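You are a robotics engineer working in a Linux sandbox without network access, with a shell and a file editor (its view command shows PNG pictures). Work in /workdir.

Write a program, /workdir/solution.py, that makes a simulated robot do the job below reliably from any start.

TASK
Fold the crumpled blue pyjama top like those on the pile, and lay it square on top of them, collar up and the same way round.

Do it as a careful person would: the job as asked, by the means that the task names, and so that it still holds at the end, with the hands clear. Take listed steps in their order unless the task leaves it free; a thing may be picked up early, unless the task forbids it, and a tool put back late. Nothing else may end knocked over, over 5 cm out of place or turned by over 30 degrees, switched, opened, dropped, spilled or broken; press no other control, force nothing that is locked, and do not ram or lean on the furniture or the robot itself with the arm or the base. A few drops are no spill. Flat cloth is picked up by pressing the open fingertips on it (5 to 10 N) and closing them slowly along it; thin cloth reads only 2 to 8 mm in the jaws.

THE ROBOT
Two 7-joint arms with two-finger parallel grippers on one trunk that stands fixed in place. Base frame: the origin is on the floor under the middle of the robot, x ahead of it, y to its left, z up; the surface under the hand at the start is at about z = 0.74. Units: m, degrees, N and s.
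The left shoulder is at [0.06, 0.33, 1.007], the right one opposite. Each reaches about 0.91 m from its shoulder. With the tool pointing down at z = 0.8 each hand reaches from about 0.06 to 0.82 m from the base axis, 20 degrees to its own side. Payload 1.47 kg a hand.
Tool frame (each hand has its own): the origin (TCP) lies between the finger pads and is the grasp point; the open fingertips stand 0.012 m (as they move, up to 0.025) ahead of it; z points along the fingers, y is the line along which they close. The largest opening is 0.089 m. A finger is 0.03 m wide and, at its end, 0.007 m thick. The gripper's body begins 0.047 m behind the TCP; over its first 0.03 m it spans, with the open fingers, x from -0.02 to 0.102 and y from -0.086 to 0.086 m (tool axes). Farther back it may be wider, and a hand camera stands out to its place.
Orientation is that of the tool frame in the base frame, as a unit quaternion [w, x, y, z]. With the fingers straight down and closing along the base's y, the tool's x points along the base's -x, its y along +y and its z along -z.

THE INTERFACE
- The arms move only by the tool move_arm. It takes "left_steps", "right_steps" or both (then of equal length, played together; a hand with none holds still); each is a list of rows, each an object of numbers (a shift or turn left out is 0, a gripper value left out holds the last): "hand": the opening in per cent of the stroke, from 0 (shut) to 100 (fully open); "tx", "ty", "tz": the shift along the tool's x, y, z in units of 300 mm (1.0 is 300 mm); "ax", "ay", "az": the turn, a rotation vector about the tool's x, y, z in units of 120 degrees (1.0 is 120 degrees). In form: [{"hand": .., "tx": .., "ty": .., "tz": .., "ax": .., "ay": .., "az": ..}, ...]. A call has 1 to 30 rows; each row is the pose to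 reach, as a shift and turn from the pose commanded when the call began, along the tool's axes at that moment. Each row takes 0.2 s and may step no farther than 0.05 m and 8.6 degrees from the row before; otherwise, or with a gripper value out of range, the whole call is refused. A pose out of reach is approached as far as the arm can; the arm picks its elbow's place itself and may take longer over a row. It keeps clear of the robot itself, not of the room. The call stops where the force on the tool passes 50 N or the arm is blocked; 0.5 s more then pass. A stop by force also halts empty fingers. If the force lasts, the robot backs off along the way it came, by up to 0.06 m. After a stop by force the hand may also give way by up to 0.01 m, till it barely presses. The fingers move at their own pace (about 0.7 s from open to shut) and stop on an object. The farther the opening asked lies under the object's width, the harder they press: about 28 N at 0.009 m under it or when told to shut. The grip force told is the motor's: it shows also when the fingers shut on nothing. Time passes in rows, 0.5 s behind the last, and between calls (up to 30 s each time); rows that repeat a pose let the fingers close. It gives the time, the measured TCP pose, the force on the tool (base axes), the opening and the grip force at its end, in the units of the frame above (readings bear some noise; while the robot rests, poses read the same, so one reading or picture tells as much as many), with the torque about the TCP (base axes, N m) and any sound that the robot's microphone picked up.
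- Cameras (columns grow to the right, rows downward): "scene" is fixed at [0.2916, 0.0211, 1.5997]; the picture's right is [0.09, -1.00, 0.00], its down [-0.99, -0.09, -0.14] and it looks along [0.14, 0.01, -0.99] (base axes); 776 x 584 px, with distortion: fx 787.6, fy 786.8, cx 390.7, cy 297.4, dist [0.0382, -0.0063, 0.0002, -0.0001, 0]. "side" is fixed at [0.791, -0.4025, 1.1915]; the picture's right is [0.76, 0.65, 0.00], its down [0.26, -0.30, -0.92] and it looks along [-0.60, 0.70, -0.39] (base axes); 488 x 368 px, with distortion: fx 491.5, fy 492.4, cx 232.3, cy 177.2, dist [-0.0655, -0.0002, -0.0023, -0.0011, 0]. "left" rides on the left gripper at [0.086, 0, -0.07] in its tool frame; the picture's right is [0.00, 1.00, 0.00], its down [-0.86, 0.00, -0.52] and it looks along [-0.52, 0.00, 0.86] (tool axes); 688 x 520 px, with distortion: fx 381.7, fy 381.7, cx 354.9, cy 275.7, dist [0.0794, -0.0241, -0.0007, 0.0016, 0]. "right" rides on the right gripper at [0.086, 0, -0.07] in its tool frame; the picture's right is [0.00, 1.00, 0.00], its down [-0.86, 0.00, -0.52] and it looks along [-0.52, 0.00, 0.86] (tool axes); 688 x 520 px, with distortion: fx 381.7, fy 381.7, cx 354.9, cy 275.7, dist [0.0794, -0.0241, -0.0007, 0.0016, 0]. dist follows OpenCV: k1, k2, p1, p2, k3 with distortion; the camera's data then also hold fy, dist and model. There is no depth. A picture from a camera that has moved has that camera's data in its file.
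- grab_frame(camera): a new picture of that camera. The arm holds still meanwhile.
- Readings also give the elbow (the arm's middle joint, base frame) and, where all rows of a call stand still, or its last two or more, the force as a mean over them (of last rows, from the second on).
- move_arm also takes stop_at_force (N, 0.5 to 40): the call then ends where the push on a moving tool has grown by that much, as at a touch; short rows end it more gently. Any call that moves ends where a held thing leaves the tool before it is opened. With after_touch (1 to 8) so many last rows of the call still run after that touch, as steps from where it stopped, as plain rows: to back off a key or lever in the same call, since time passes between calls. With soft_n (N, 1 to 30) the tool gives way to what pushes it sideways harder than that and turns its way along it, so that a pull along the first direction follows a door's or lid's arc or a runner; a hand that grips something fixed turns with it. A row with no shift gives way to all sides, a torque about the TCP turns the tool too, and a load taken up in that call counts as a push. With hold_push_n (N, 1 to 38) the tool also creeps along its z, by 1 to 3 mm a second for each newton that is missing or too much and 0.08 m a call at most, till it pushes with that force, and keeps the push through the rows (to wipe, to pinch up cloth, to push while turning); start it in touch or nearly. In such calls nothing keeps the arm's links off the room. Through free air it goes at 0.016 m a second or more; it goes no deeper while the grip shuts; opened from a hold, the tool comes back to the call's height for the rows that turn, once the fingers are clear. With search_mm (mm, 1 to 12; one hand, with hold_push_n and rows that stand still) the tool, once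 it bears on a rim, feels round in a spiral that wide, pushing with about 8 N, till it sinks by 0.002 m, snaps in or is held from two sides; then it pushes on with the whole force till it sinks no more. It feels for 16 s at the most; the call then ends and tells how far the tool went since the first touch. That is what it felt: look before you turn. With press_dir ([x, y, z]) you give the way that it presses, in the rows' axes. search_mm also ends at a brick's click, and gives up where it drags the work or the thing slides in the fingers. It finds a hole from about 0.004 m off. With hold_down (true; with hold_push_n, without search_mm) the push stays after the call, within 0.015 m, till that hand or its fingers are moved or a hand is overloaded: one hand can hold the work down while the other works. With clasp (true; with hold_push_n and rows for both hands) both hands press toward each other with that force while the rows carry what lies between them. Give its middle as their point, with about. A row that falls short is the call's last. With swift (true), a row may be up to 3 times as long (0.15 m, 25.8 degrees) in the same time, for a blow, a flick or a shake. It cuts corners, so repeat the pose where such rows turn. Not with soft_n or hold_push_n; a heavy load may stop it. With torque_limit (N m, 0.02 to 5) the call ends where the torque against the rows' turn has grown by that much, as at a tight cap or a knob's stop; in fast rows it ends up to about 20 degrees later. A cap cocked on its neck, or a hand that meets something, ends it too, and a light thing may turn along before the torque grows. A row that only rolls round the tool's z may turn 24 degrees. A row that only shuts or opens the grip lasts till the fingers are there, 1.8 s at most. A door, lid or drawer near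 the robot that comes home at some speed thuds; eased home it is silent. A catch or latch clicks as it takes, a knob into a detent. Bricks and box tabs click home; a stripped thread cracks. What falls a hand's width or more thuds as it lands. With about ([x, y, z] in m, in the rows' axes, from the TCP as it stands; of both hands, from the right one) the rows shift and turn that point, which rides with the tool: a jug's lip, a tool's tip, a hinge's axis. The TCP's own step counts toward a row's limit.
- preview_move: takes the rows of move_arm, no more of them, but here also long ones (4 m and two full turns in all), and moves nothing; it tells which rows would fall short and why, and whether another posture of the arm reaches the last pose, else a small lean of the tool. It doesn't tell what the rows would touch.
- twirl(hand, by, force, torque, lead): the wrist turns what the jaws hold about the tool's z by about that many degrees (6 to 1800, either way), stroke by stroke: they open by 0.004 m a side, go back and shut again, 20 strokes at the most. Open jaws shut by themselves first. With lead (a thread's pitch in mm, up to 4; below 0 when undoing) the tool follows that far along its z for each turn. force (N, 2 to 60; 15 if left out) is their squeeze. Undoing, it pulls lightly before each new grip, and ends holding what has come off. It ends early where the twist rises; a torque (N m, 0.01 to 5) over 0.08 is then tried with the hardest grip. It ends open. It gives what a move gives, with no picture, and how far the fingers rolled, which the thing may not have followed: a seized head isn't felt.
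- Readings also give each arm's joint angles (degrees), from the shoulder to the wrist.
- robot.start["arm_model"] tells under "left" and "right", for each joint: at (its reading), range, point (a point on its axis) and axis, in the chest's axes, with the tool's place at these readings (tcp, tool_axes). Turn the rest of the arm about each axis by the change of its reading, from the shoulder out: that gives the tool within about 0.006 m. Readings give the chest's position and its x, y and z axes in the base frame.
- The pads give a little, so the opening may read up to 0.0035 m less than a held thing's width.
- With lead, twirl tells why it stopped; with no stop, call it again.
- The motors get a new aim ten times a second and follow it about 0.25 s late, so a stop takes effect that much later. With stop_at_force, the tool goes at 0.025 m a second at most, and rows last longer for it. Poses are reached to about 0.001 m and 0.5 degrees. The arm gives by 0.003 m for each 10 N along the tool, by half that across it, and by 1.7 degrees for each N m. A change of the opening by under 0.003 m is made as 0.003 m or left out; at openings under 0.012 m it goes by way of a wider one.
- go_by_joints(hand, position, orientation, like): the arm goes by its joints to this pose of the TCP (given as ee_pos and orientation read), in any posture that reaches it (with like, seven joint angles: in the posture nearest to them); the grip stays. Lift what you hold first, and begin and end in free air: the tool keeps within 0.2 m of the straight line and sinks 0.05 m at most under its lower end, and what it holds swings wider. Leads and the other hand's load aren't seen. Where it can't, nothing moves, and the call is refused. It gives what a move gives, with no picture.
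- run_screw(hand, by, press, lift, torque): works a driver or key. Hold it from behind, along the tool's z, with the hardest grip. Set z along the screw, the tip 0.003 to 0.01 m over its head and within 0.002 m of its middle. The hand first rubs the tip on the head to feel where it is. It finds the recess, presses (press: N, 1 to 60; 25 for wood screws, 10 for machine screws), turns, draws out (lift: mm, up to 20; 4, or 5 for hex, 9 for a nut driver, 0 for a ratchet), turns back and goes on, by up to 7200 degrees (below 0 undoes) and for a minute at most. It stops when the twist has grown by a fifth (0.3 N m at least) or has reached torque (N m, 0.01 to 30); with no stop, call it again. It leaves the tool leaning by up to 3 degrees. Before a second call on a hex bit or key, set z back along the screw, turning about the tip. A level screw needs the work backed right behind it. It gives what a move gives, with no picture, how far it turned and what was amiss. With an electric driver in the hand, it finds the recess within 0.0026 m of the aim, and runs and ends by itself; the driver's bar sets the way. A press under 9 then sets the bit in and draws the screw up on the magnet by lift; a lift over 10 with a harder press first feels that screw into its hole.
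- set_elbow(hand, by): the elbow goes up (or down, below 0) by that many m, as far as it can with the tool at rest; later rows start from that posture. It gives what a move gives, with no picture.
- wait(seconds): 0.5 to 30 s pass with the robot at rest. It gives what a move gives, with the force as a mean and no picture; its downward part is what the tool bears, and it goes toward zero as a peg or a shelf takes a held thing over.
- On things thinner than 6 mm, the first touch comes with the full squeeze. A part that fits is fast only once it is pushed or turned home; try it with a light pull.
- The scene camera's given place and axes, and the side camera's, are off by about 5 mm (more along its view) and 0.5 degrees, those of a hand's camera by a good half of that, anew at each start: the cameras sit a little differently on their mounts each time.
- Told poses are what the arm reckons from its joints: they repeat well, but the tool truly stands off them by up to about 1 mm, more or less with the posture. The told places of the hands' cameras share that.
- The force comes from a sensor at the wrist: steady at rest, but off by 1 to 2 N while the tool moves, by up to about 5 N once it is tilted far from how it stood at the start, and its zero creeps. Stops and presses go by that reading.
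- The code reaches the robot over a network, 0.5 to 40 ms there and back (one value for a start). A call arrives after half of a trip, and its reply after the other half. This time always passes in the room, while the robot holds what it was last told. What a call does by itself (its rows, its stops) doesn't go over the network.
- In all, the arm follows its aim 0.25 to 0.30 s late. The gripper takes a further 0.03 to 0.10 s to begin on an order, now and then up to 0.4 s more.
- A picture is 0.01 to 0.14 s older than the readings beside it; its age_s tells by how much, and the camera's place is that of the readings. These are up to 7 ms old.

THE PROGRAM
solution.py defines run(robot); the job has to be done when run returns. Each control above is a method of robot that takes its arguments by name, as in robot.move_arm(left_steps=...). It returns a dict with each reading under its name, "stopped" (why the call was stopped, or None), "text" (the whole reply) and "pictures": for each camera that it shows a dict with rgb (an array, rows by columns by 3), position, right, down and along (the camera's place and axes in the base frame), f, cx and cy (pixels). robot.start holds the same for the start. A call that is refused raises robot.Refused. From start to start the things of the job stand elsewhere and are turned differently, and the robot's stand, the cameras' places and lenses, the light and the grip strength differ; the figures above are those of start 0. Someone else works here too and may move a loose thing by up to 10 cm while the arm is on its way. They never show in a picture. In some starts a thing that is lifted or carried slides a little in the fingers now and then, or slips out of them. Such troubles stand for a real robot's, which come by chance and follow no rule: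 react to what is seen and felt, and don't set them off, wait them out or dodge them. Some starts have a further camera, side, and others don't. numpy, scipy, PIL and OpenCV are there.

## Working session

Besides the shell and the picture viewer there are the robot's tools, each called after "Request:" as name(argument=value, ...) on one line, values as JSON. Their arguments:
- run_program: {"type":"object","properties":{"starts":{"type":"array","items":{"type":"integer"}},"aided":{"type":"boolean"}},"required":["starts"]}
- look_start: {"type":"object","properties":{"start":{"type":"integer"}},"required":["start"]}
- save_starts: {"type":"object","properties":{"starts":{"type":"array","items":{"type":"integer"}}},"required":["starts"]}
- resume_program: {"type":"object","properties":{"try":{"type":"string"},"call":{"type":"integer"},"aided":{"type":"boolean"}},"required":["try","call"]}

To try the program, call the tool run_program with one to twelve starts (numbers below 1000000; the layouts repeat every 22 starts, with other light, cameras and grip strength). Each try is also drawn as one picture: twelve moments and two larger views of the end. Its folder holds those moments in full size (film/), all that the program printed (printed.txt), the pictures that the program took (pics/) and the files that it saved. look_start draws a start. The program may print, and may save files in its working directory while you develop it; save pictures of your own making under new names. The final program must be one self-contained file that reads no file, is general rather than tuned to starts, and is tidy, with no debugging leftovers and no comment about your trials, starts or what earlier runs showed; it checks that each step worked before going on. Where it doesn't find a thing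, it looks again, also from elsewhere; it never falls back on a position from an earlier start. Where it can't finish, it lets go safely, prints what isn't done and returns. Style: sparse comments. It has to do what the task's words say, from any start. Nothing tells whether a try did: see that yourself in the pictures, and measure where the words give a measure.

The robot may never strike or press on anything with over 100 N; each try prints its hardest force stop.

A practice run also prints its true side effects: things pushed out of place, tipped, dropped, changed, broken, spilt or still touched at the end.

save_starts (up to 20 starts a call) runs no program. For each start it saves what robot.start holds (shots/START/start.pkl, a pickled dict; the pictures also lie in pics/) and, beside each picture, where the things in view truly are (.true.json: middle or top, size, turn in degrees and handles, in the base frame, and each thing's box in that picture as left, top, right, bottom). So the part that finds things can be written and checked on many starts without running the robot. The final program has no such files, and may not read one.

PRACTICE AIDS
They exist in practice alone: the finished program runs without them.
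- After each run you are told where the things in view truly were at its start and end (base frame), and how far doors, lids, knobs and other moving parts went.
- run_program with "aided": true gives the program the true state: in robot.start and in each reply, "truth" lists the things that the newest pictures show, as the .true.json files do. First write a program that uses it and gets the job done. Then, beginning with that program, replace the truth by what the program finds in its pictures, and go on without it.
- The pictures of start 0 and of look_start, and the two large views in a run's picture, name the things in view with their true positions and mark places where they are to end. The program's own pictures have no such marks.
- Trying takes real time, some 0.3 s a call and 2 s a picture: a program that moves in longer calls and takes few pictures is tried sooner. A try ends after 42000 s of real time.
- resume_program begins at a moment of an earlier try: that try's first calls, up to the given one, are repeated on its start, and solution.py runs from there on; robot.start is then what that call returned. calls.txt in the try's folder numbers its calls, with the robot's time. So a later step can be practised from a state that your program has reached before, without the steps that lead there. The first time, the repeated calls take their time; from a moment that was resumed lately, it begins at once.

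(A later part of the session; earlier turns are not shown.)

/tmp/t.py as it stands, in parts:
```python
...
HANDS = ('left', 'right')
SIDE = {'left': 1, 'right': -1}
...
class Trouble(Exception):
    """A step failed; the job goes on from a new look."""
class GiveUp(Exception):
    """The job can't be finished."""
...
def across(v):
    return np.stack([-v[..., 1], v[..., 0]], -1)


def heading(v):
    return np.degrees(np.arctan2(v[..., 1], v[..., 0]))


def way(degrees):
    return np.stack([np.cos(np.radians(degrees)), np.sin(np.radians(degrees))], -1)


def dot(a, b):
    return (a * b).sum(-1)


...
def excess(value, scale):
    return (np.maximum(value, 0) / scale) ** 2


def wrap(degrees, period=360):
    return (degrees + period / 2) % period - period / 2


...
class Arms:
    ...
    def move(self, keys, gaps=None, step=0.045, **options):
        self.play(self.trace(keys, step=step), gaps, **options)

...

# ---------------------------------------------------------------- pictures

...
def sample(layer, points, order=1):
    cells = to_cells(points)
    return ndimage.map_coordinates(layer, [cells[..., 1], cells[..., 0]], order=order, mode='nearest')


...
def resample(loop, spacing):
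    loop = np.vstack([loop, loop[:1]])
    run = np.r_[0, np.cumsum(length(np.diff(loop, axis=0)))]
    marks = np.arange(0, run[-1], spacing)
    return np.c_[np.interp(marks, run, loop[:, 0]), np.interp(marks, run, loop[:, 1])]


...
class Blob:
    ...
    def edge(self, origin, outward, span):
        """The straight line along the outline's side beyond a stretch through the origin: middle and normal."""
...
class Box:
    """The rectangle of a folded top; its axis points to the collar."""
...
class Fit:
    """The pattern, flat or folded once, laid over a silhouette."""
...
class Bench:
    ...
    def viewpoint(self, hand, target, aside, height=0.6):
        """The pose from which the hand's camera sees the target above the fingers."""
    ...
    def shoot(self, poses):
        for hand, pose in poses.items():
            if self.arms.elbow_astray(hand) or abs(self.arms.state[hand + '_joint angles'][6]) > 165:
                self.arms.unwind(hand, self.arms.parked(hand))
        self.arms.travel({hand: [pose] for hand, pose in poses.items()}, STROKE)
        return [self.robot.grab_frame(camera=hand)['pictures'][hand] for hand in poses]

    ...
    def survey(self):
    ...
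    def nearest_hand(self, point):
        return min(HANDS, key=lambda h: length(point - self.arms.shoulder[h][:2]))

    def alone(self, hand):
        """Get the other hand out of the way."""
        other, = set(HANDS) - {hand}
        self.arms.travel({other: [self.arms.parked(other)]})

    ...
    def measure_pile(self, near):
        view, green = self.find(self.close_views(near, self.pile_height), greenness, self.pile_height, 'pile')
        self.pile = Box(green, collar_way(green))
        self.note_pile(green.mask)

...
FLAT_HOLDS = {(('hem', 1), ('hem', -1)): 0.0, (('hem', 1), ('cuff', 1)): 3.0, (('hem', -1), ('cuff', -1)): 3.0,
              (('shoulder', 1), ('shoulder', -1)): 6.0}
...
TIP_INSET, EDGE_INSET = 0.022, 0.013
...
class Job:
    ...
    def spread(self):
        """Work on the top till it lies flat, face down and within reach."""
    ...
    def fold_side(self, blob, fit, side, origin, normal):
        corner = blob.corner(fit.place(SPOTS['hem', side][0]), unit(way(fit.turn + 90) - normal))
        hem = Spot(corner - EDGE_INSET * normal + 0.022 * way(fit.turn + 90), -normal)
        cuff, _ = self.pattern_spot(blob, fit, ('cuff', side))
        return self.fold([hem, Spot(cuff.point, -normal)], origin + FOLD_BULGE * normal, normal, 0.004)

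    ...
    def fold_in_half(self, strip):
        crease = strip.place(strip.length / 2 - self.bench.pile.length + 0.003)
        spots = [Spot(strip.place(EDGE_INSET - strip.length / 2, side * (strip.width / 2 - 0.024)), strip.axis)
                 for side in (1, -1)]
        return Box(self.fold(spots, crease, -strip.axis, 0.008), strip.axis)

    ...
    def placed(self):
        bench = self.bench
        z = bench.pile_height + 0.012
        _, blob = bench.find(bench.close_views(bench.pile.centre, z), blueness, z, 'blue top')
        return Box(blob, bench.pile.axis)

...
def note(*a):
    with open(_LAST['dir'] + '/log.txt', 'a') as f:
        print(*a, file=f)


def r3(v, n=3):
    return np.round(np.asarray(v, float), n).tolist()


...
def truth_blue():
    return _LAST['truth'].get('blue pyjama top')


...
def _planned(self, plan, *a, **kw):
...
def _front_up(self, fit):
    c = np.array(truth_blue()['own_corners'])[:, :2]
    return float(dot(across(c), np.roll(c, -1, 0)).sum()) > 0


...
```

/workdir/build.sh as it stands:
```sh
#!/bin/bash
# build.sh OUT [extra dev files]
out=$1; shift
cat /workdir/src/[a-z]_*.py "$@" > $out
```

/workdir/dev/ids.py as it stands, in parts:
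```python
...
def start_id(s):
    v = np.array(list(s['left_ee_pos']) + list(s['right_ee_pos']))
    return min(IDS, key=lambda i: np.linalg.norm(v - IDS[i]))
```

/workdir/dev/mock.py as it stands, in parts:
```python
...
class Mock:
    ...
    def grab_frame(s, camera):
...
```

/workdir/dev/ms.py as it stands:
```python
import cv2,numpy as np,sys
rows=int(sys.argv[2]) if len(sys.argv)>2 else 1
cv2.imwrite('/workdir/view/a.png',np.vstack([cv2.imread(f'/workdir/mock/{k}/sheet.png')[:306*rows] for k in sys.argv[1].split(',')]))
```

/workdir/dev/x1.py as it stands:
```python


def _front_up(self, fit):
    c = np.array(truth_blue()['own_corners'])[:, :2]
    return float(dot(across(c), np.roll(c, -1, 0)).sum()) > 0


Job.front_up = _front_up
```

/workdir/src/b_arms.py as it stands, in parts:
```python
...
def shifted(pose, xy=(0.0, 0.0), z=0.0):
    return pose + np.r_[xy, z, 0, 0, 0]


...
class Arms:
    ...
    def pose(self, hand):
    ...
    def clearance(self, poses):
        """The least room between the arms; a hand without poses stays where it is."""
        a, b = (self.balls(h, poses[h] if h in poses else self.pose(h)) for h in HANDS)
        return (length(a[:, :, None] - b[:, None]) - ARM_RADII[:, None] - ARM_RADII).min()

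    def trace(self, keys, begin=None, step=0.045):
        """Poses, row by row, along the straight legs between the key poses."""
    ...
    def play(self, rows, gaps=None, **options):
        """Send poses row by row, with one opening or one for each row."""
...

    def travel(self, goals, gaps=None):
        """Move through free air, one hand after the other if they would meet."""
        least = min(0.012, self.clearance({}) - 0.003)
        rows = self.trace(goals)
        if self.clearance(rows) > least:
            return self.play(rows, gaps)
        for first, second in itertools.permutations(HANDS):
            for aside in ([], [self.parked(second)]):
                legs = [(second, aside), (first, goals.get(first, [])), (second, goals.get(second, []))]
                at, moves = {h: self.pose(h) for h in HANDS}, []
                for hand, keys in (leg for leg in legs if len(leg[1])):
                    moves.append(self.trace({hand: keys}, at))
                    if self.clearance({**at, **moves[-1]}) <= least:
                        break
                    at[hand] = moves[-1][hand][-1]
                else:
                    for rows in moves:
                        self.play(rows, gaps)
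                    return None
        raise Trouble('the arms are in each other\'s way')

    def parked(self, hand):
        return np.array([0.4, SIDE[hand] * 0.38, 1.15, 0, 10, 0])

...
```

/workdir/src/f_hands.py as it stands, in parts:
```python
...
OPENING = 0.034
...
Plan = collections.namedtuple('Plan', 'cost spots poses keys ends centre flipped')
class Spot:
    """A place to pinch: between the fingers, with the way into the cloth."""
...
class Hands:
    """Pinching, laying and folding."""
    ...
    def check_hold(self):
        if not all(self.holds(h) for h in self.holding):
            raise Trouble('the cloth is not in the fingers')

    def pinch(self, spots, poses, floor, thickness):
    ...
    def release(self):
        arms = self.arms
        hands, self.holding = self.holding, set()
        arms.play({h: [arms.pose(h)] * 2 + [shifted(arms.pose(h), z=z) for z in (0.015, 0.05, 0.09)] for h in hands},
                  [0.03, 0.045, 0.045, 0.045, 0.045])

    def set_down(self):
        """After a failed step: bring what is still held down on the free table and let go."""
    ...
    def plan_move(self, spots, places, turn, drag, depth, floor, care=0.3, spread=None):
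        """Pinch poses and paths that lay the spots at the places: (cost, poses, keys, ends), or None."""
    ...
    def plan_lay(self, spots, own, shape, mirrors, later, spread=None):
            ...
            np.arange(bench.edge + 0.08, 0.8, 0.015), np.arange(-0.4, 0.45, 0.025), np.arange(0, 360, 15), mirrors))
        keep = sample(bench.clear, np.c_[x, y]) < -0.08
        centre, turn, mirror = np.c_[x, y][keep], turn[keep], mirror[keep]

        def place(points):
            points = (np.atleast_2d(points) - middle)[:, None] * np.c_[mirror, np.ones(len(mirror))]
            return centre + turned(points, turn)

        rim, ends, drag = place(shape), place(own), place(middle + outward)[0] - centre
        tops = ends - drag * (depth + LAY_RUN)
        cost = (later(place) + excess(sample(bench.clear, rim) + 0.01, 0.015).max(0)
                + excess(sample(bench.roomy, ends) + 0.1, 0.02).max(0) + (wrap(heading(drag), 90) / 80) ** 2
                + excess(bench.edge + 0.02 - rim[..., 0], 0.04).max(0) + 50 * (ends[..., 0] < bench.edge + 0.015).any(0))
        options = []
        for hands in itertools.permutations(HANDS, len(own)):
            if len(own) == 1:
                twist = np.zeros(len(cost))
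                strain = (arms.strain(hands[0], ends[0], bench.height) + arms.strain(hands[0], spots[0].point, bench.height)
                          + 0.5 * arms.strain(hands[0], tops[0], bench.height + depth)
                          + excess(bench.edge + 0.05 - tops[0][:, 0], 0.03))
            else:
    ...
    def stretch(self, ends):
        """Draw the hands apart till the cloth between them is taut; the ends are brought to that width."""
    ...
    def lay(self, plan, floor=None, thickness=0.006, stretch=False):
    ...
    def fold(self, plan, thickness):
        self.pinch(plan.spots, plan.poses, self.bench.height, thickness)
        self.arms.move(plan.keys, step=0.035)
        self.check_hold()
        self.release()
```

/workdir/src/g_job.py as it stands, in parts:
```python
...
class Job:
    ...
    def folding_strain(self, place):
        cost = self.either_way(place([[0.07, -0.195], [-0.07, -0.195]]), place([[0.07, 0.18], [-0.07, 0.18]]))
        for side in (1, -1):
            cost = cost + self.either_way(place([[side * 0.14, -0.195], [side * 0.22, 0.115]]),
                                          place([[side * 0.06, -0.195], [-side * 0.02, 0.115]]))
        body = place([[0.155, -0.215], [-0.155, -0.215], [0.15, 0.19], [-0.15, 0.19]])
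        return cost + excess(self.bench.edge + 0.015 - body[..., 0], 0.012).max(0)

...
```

View /workdir/view/a.png

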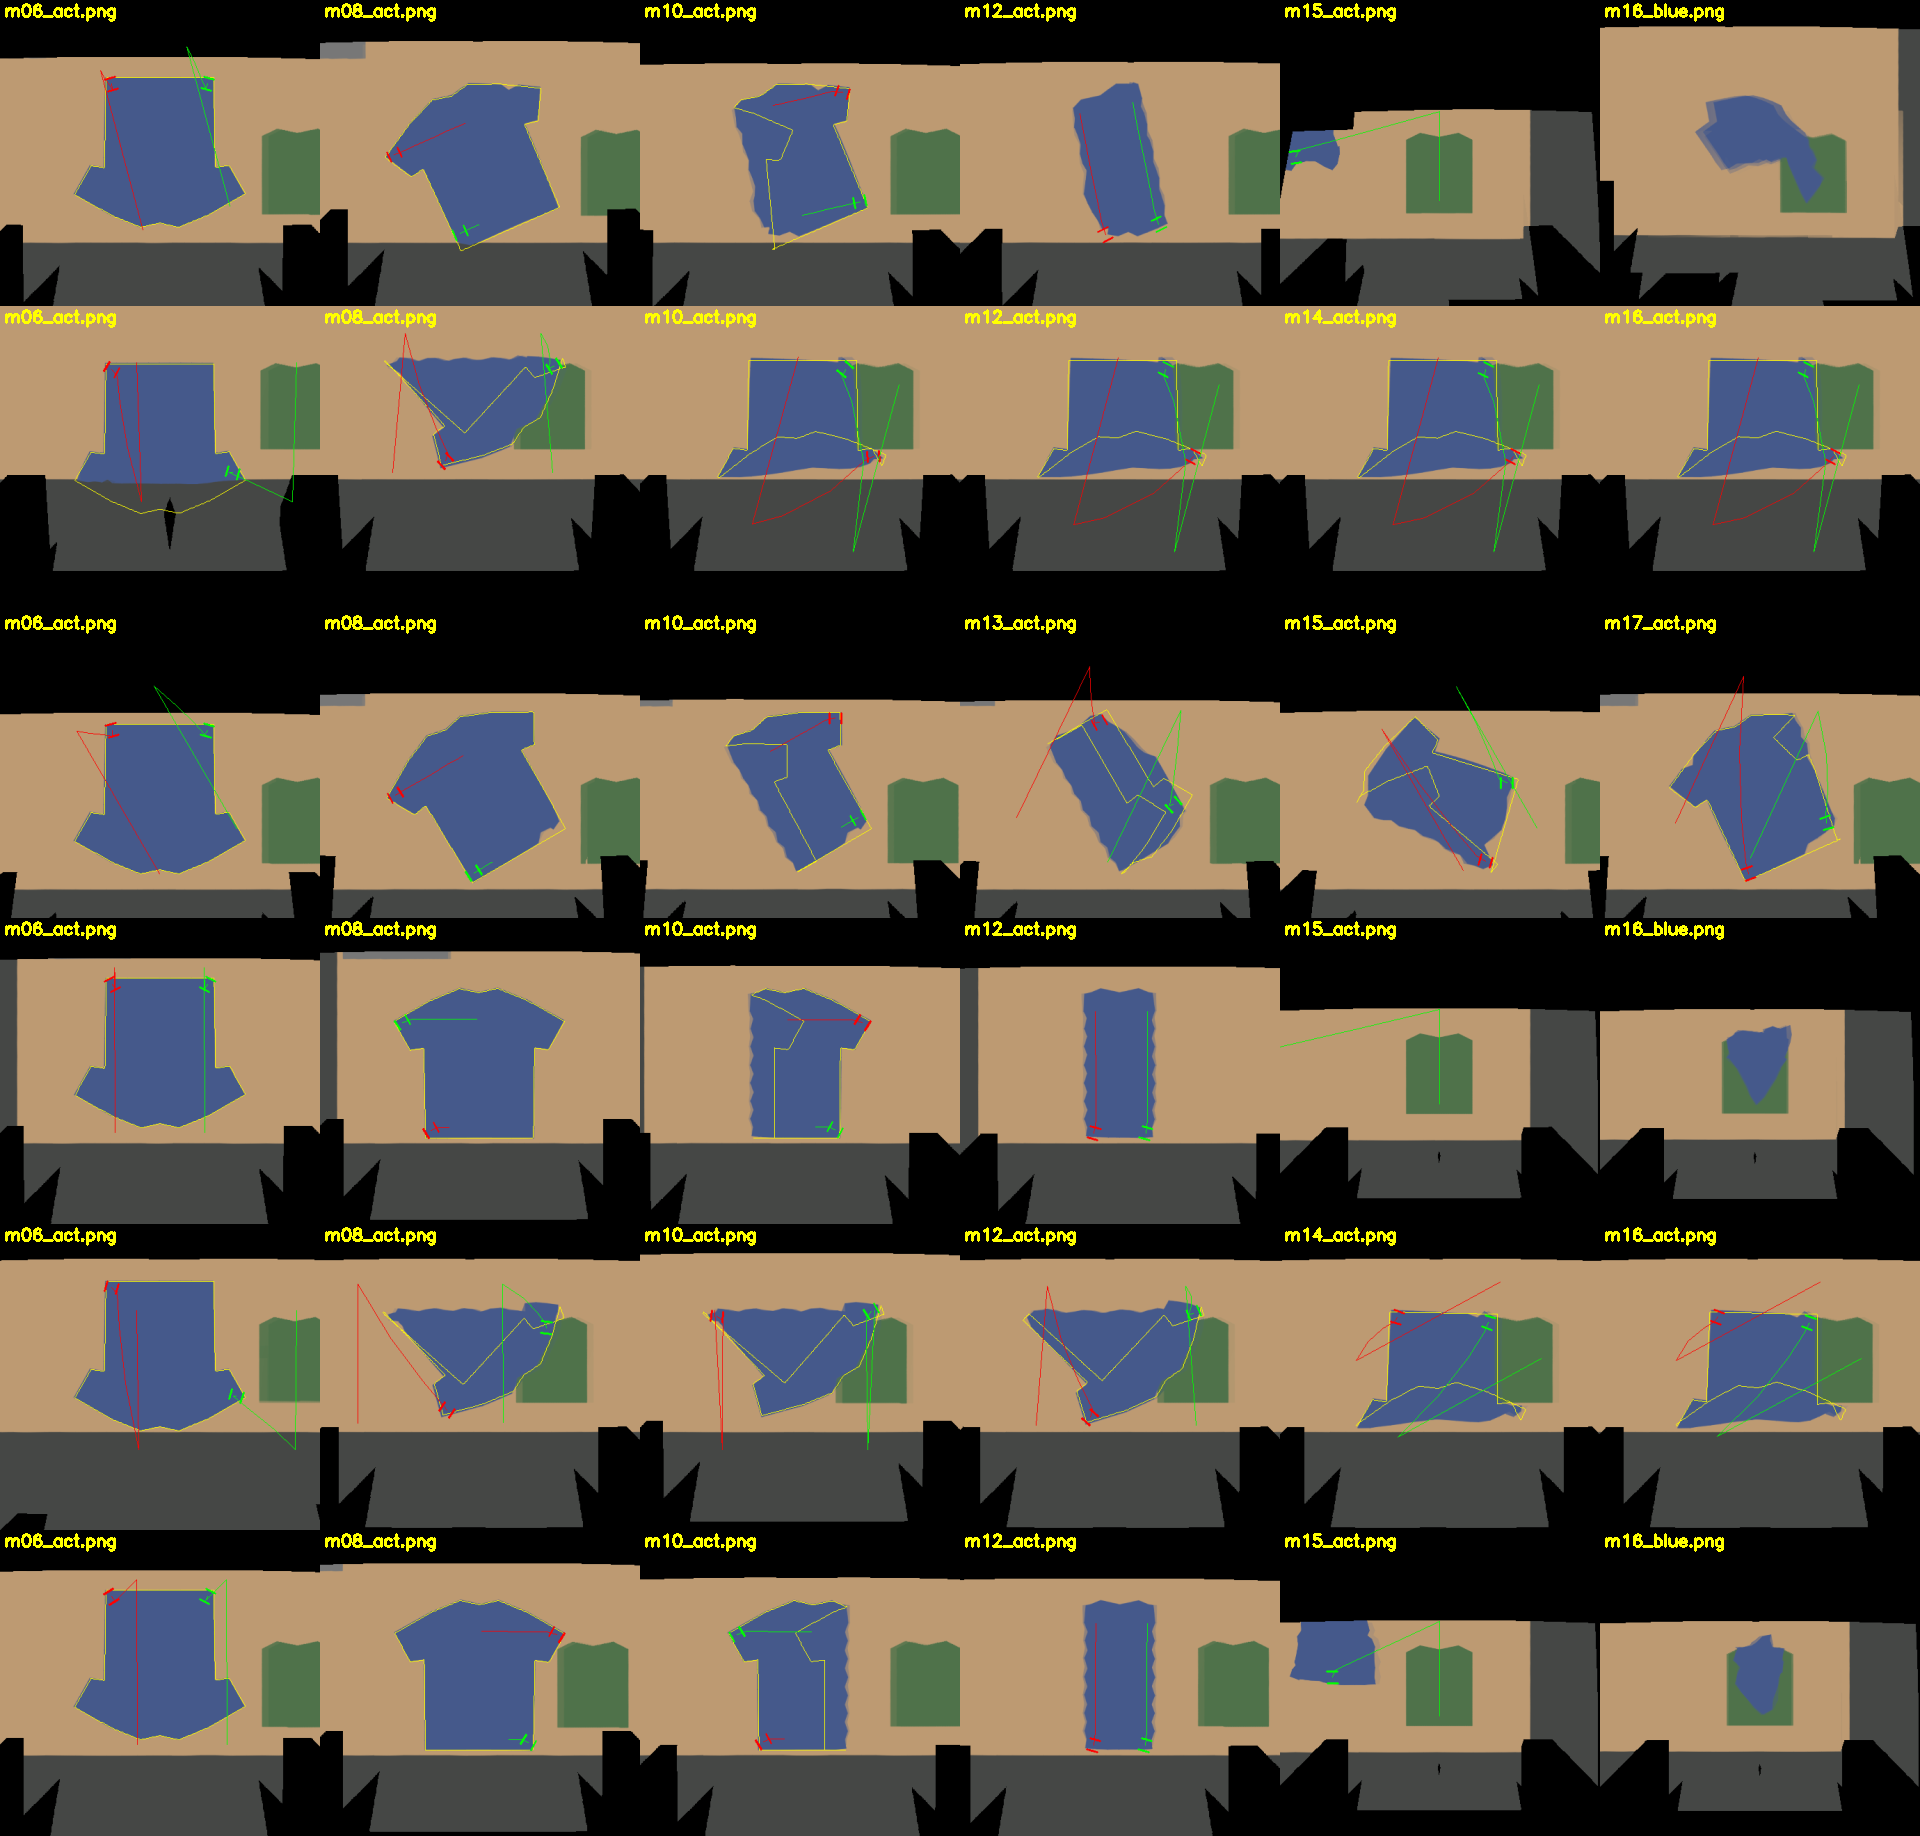

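```bash
cd /workdir; python - <<'E'
s=open('src/f_hands.py').read()
s=s.replace("rim, ends, drag = place(shape), place(own)","rim, ends, drag = place(resample(shape, 0.06)), place(own)")
s=s.replace("rim, ends, drag = place(resample(shape, 0.06)), place(own)","rim, ends, drag = place(np.vstack([shape, resample(shape, 0.07)])), place(own)")
s=s.replace("+ 50 * (ends[..., 0] < bench.edge + 0.015).any(0))","\n                + 50 * ((ends[..., 0] < bench.edge + 0.015) | (sample(bench.clear, ends) > -0.015)).any(0))").replace(" \n","\n")
open('src/f_hands.py','w').write(s)
E
cat dev/ids.py > dev/x1.py; cat >> dev/x1.py <<'E'


def _front_up(self, fit):
    c = np.array(truth_blue()['own_corners'])[:, :2]
    front = float(dot(across(c), np.roll(c, -1, 0)).sum()) > 0
    neck = fit.place([0, 0.17])
    hand = self.bench.nearest_hand(neck)
    self.bench.alone(hand)
    for height, aside in ((0.26, 0.0),):
        self.bench.shoot({hand: self.bench.viewpoint(hand, neck, aside, height)})
    note('FACE front', front, 'call', self.arms.robot.calls, 'neck', r3(neck), 'turn', r3(fit.turn))
    return front


Job.front_up = _front_up


def extra_pictures(robot):
    for cam in ('scene', 'side'):
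        if cam in robot.start['pictures'] and type(robot.r).__name__ != 'Mock':
            robot.grab_frame(camera=cam)


def _lay(self, plan, floor=None, thickness=0.006, stretch=False):
    if _time.time() - _T0 > 4300:
        raise GiveUp('time')
    _planned(self, plan, stretch=stretch)
    arms = self.arms
    self.pinch(plan.spots, plan.poses, floor or self.bench.height, thickness)
    arms.move(plan.keys)
    self.check_hold()
    ends = self.stretch(plan.ends) if stretch else plan.ends
    extra_pictures(arms.robot)
    arms.move({h: [end] for h, end in ends.items()})
    self.check_hold()
    self.bench.middle = plan.centre
    self.release()


Hands.lay = _lay


def experiment(robot):
    global FLAT_ERROR, CREASED_ERROR
    k = start_id(robot.start)
    hold, half, carry = {8: ('hem', 'hem', 'one'), 13: ('side', 'collar', 'one'), 17: ('hem', 'hem', 'two'),
                         21: ('hem', 'collar', 'along'), 0: ('side', 'collar', 'two'), 16: ('hem', 'hem', 'deep')}.get(k, ('hem', 'hem', 'one'))
    if hold == 'side':
        for names in FLAT_HOLDS:
            FLAT_HOLDS[names] = 0 if names[0][1] == names[1][1] else 6
    FLAT_ERROR, CREASED_ERROR = 0.8, 0.95
    job = Job(robot)
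    bench = job.bench
    try:
        bench.survey()
        blob, fit = job.spread()
        note('FLAT at call', robot.calls)
        extra_pictures(robot)
        width = bench.pile.width
        side = 1 if way(fit.turn)[0] < 0 else -1
        normal = side * way(fit.turn)
        blob = job.fold_side(blob, fit, side, fit.centre + normal * width / 2, normal)
        extra_pictures(robot)
        fit = Fit(blob, [[*fit.centre, fit.turn, 90 - side * 90, width / 2]])
        crease, normal = blob.edge(fit.centre, normal, 0.3)
        note('CREASE', r3((crease - fit.centre) @ normal), r3(heading(normal)))
        blob = job.fold_side(blob, fit, -side, crease - normal * width, -normal)
        extra_pictures(robot)
        strip = Box(blob, way(fit.turn + 90))
        note('STRIP at call', robot.calls)
        if half == 'hem':
            bundle = job.fold_in_half(strip)
        else:
            crease = strip.place(strip.length / 2 - bench.pile.length - 0.003)
            spots = [Spot(strip.place(strip.length / 2 - 0.012 - EDGE_INSET, s * (strip.width / 2 - 0.024)), -strip.axis) for s in (1, -1)]
            bundle = Box(job.fold(spots, crease, strip.axis, 0.01), -strip.axis)
        extra_pictures(robot)
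        note('BUNDLE at call', robot.calls)
        flip = half == 'hem'
        bench.measure_pile(bench.pile.centre)
        pile = bench.pile
        inset = 0.022 if carry in ('deep', 'along') else EDGE_INSET
        turn = wrap(heading(pile.axis) - heading(bundle.axis) + 180 * flip)
        back = inset + OPENING / 2 * (carry != 'along') - bundle.length / 2
        if carry == 'two':
            aside = bundle.width / 2 - 0.024
            best = None
            for s in (1, -1):
                spots = {h: Spot(bundle.place(inset - bundle.length / 2, s * SIDE[h] * aside), bundle.axis) for h in HANDS}
                places = {h: pile.place(back, s * SIDE[h] * aside * (-1 if flip else 1)) for h in HANDS}
                found = job.hands.plan_move(spots, places, turn, -pile.axis, bundle.length - 0.03, bench.pile_height + 0.008, care=0.5)
                if found and (not best or found[0] < best[0][0]):
                    best = found, spots
            if best:
                job.hands.lay(Plan(best[0][0], best[1], *best[0][1:], pile.centre, flip), thickness=0.016)
            else:
                note('two hands impossible')
                carry = 'one'
        if carry != 'two':
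            hand = bench.nearest_hand(pile.centre)
            spot = Spot(bundle.place(inset - bundle.length / 2), bundle.axis, across(bundle.axis) if carry == 'along' else None)
            found = job.hands.plan_move({hand: spot}, {hand: pile.place(back)}, turn, -pile.axis, bundle.length - 0.03, bench.pile_height + 0.008, care=5)
            job.hands.lay(Plan(found[0], {hand: spot}, *found[1:], pile.centre, flip), thickness=0.016)
        job.placed()
        extra_pictures(robot)
    except (GiveUp, Trouble) as e:
        note('ENDED BY', repr(e))
        job.hands.set_down()
E
./build.sh /tmp/t.py dev/debug.py dev/x1.py; (FLAT=1 python dev/runmock.py /tmp/t.py 8,0,13 &  FLAT=1 python dev/runmock.py /tmp/t.py 21,16,17; wait); grep -h "SET DOWN\|ENDED\|imposs" mock/{8,0,13,21,16,17}/log.txt | sort | uniq -c; python dev/ms.py 8,0,13,21,16,17; head -30 mock/17/log.txt | cut -c1-220
```

```text
8 real 13 sim 142 awake 32 acts 5 downs 0 ikwarn 0 []
21 real 14 sim 151 awake 31 acts 5 downs 0 ikwarn 0 []
0 real 13 sim 123 awake 24 acts 5 downs 1 ikwarn 0 []
16 real 17 sim 145 awake 34 acts 6 downs 1 ikwarn 0 []
13 real 14 sim 138 awake 31 acts 5 downs 0 ikwarn 0 []
17 real 13 sim 145 awake 32 acts 5 downs 0 ikwarn 0 []
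      1 ENDED BY Trouble("the arms are in each other's way")
      1 ENDED BY Trouble('force')
      1 SET DOWN Trouble: force
      1 SET DOWN Trouble: the arms are in each other's way
      1 two hands impossible
   #1 3.0s r0 go_b0 L [0.528, 0.223, 1.234] F[0.0, 0.0, 0.0] g89.0 q[16, -20, 0, 107, -10, 61, 19] 
   #2 6.0s r0 go_b0 R [0.528, -0.177, 1.234] F[0.0, 0.0, 0.0] g89.0 q[23, -17, 0, 104, -14, 62, 26] 
   #3 6.7s r0 move1 L [0.528, 0.223, 1.234] F[0.0, 0.0, 0.0] g89.0 q[16, -20, 0, 107, -10, 61, 19] R [0.528, -0.177, 1.234] F[0.0, 0.0, 0.0] g89.0 q[23, -17, 0, 104, -14, 62, 26] 
   #6 8.3s r0 move5 L [0.356, 0.223, 1.258] F[0.0, 0.0, 0.0] g89.0 q[18, -26, 2, 95, -2, 103, 20] R [0.356, -0.177, 1.258] F[0.0, 0.0, 0.0] g89.0 q[26, -23, 3, 92, -3, 103, 28] 
FOUND blue top pics 4 z 0.750 area 0.1447 centre [0.606, 0.065] long [0.515]
   truth {'centre': [0.6095904761904761, 0.06499999999999999, 0.7419999999999997], 'own_corners': [[0.826, -0.09, 0.742], [0.826, 0.22, 0.742], [0.546, 0.279, 0.742], [0.546, -0.149, 0.742]], 'neck': [0.408, 0.065, 0.742
FOUND pile pics 4 z 0.780 area 0.0430 centre [0.547, -0.315] long [0.28]
   #9 9.9s r2 move5 R [0.396, -0.38, 1.175] F[0.0, 0.0, 0.0] g89.0 q[20, -34, -18, 113, -11, 88, 3] 
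   #10 13.2s r2 move14 L [0.688, 0.372, 0.795] F[0.0, 0.0, 0.0] g0.0 q[5, 42, -11, 85, 10, 52, -5] 
   #11 15.4s r2 move29 L [0.688, 0.372, 0.762] F[0.0, 0.0, 8.5] g0.0 q[4, 45, -11, 85, 10, 49, -6] STOP force
   #12 16.5s r2 move3 L [0.688, 0.372, 0.882] F[0.0, 0.0, 0.0] g89.0 q[5, 36, -12, 81, 8, 63, -4] 
   #13 19.0s r2 move10 L [0.396, 0.38, 1.175] F[0.0, 0.0, 0.0] g89.0 q[9, -32, -12, 114, -6, 87, -1] 
   #14 21.3s r2 move9 R [0.547, -0.315, 0.847] F[0.0, 0.0, 0.0] g0.0 q[25, 13, -24, 122, 7, 45, -5] 
   #15 24.1s r2 move29 R [0.547, -0.315, 0.805] F[0.0, 0.0, 5.8] g0.0 q[24, 18, -22, 123, 11, 39, -8] STOP force
   #16 25.2s r2 move3 R [0.547, -0.315, 0.925] F[0.0, 0.0, 0.0] g89.0 q[26, 6, -25, 117, 3, 57, -2] 
   #17 25.9s r2 move1 L [0.396, 0.38, 1.175] F[0.0, 0.0, 0.0] g89.0 q[9, -32, -12, 114, -6, 87, -1] 
   #18 27.6s r2 move6 R [0.416, -0.205, 1.096] F[0.0, 0.0, 0.0] g89.0 q[30, -41, -3, 141, -19, 54, 35] 
   #20 29.1s r2 move5 R [0.416, -0.425, 1.096] F[0.0, 0.0, 0.0] g89.0 q[22, -53, -29, 142, -26, 56, 6] 
FOUND pile pics 2 z 0.780 area 0.0431 centre [0.547, -0.315] long [0.281]
BOX centre [0.551, -0.315] axis 0.0 w 0.191 l 0.230 fill 0.98 spill 0.000
SURVEY edge 0.351 height 0.737 pile 0.78 {'name': 'folded green pyjama top', 'centre': [np.float64(0.551), np.float64(-0.315), 0.771], 'yaw': -90}
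   #22 32.2s r2 go_b0 R [0.396, -0.38, 1.175] F[0.0, 0.0, 0.0] g89.0 q[-8, -31, 0, 114, 1, 87, -9] 
   #23 34.3s r2 move8 L [0.447, 0.2, 1.233] F[0.0, 0.0, 0.0] g89.0 q[12, -30, 8, 112, -6, 69, 21] R [0.447, -0.07, 1.233] F[0.0, 0.0, 0.0] g89.0 q[-7, -23, 37, 100, -1, 71, 31] 
FOUND blue top pics 2 z 0.743 area 0.1460 centre [0.608, 0.065] long [0.518]
   truth {'centre': [0.6095904761904761, 0.06499999999999999, 0.7419999999999997], 'own_corners': [[0.826, -0.09, 0.742], [0.826, 0.22, 0.742], [0.546, 0.279, 0.742], [0.546, -0.149, 0.742]], 'neck': [0.408, 0.065, 0.742
FIT n24 err 0.01 worst 0.003 centre [0.612, 0.064] turn 90.1 crease 0 offset 1.000
   #26 36.5s r3 move8 R [0.396, -0.38, 1.175] F[0.0, 0.0, 0.0] g89.0 q[-8, -31, 0, 114, 1, 87, -9] 
   #27 38.8s r3 move9 L [0.376, 0.064, 0.9] F[0.0, 0.0, 0.0] g89.0 q[11, -17, 34, 149, -11, 29, 54] 
FACE front True call 28 neck [0.442, 0.064] turn 90.088
ACT cost 13.4 flip True {'left': [0.81, 0.2, 0.75, -59.79, 10.06, -17.28], 'right': [0.81, -0.07, 0.75, 60.21, 12.42, 21.7]} -> {'left': [0.4, 0.13, 0.75, -59.85, 0.0, 0.0], 'right': [0.4, -0.13, 0.75, 60.15, 0.0, 0.0]} 
```

View /workdir/view/a.png

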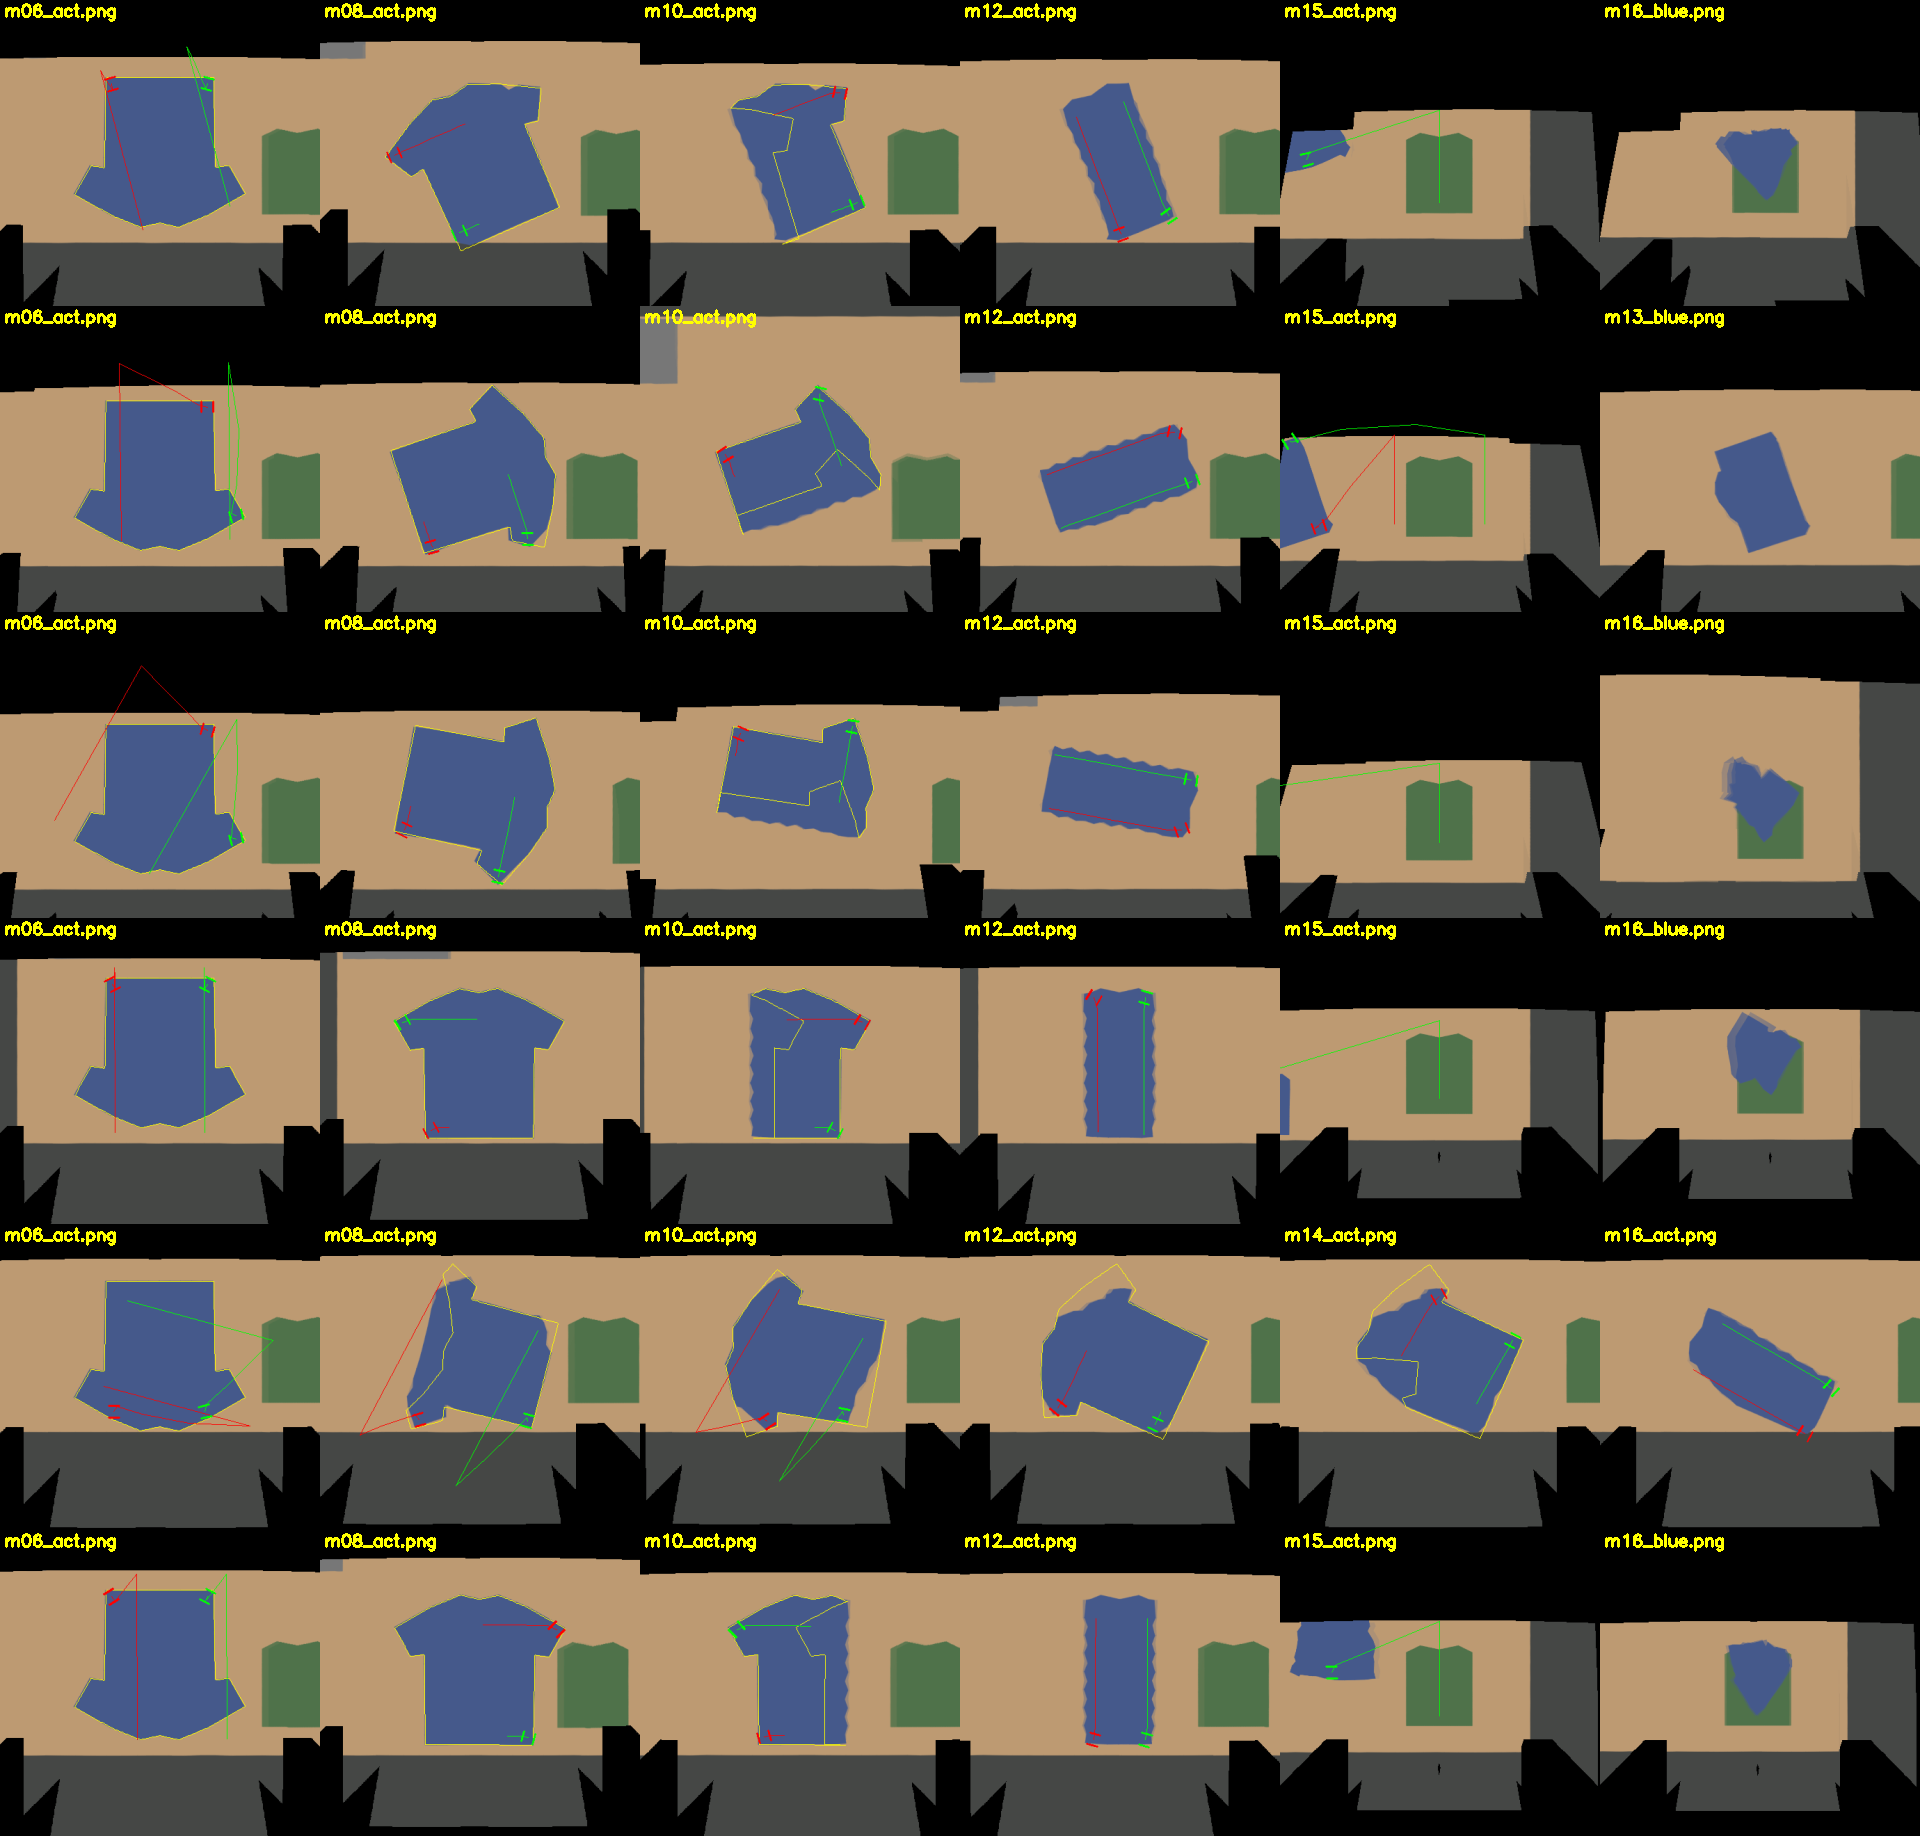

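```bash
cd /workdir; python - <<'E'
s=open('src/b_arms.py').read()
a=s.index("    def travel("); b=s.index("    def parked(")
s=s[:a]+'''    def travel(self, goals, gaps=None):
        """Move through free air: together, else in turn, if need be by way of the parking places."""
        least = min(0.012, self.clearance({}) - 0.003)
        parked = {h: [self.parked(h)] for h in HANDS}
        above = {h: [shifted(keys[0], z=0.12), *keys] for h, keys in goals.items()}
        for ahead, goal in itertools.product(([], [parked], *([{h: parked[h]}] for h in HANDS)), (goals, above)):
            for order in ([goal], *([{h: goal[h]} for h in hands] for hands in itertools.permutations(goal))):
                at, moves = {h: self.pose(h) for h in HANDS}, []
                for keys in ahead + order:
                    moves.append(self.trace(keys, at))
                    if self.clearance({**at, **moves[-1]}) <= least:
                        break
                    at.update({h: rows[-1] for h, rows in moves[-1].items()})
                else:
                    for rows in moves:
                        self.play(rows, gaps)
                    return
        raise Trouble('the arms are in each other\\'s way')

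'''+s[b:]
open('src/b_arms.py','w').write(s)
s=open('src/g_job.py').read()
s=s.replace("excess(self.bench.edge + 0.015 - body[..., 0], 0.012)","excess(self.bench.edge + 0.04 - body[..., 0], 0.02)")
open('src/g_job.py','w').write(s)
E
./build.sh /tmp/t.py dev/debug.py dev/x1.py; (FLAT=1 python dev/runmock.py /tmp/t.py 8,0 &  FLAT=1 python dev/runmock.py /tmp/t.py 16,17; wait); grep -h "SET DOWN\|ENDED\|imposs" mock/{8,0,16,17}/log.txt | sort | uniq -c; cp /tmp/t.py solution.py
```

```text
8 real 13 sim 144 awake 31 acts 5 downs 0 ikwarn 0 []
16 real 21 sim 174 awake 47 acts 7 downs 0 ikwarn 0 []
0 real 13 sim 123 awake 24 acts 5 downs 1 ikwarn 0 []
17 real 13 sim 142 awake 32 acts 5 downs 0 ikwarn 0 []
      1 ENDED BY Trouble("the arms are in each other's way")
      1 SET DOWN Trouble: the arms are in each other's way
      1 two hands impossible
```

```bash
cd /workdir && ls && wc -l src/*.py dev/*.py solution.py && cat build.sh
```

```text
build.sh
dev
mock
pics
runs
shots
solution.py
src
start0
view
    66 src/a_head.py
   259 src/b_arms.py
   199 src/c_sight.py
   102 src/d_shirt.py
   133 src/e_eyes.py
   244 src/f_hands.py
   209 src/g_job.py
    99 dev/base.py
     8 dev/brief.py
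   141 dev/debug.py
    18 dev/e1.py
    53 dev/e2.py
     6 dev/ids.py
    43 dev/kin.py
   195 dev/mock.py
     3 dev/ms.py
   141 dev/prim.py
    15 dev/runmock.py
    12 dev/sheet.py
    10 dev/show.py
    17 dev/t_fit.py
    13 dev/t_seg.py
    26 dev/tools.py
    11 dev/v1.py
   114 dev/x1.py
  1467 solution.py
  3604 total
#!/bin/bash
# build.sh OUT [extra dev files]
out=$1; shift
cat /workdir/src/[a-z]_*.py "$@" > $out
```

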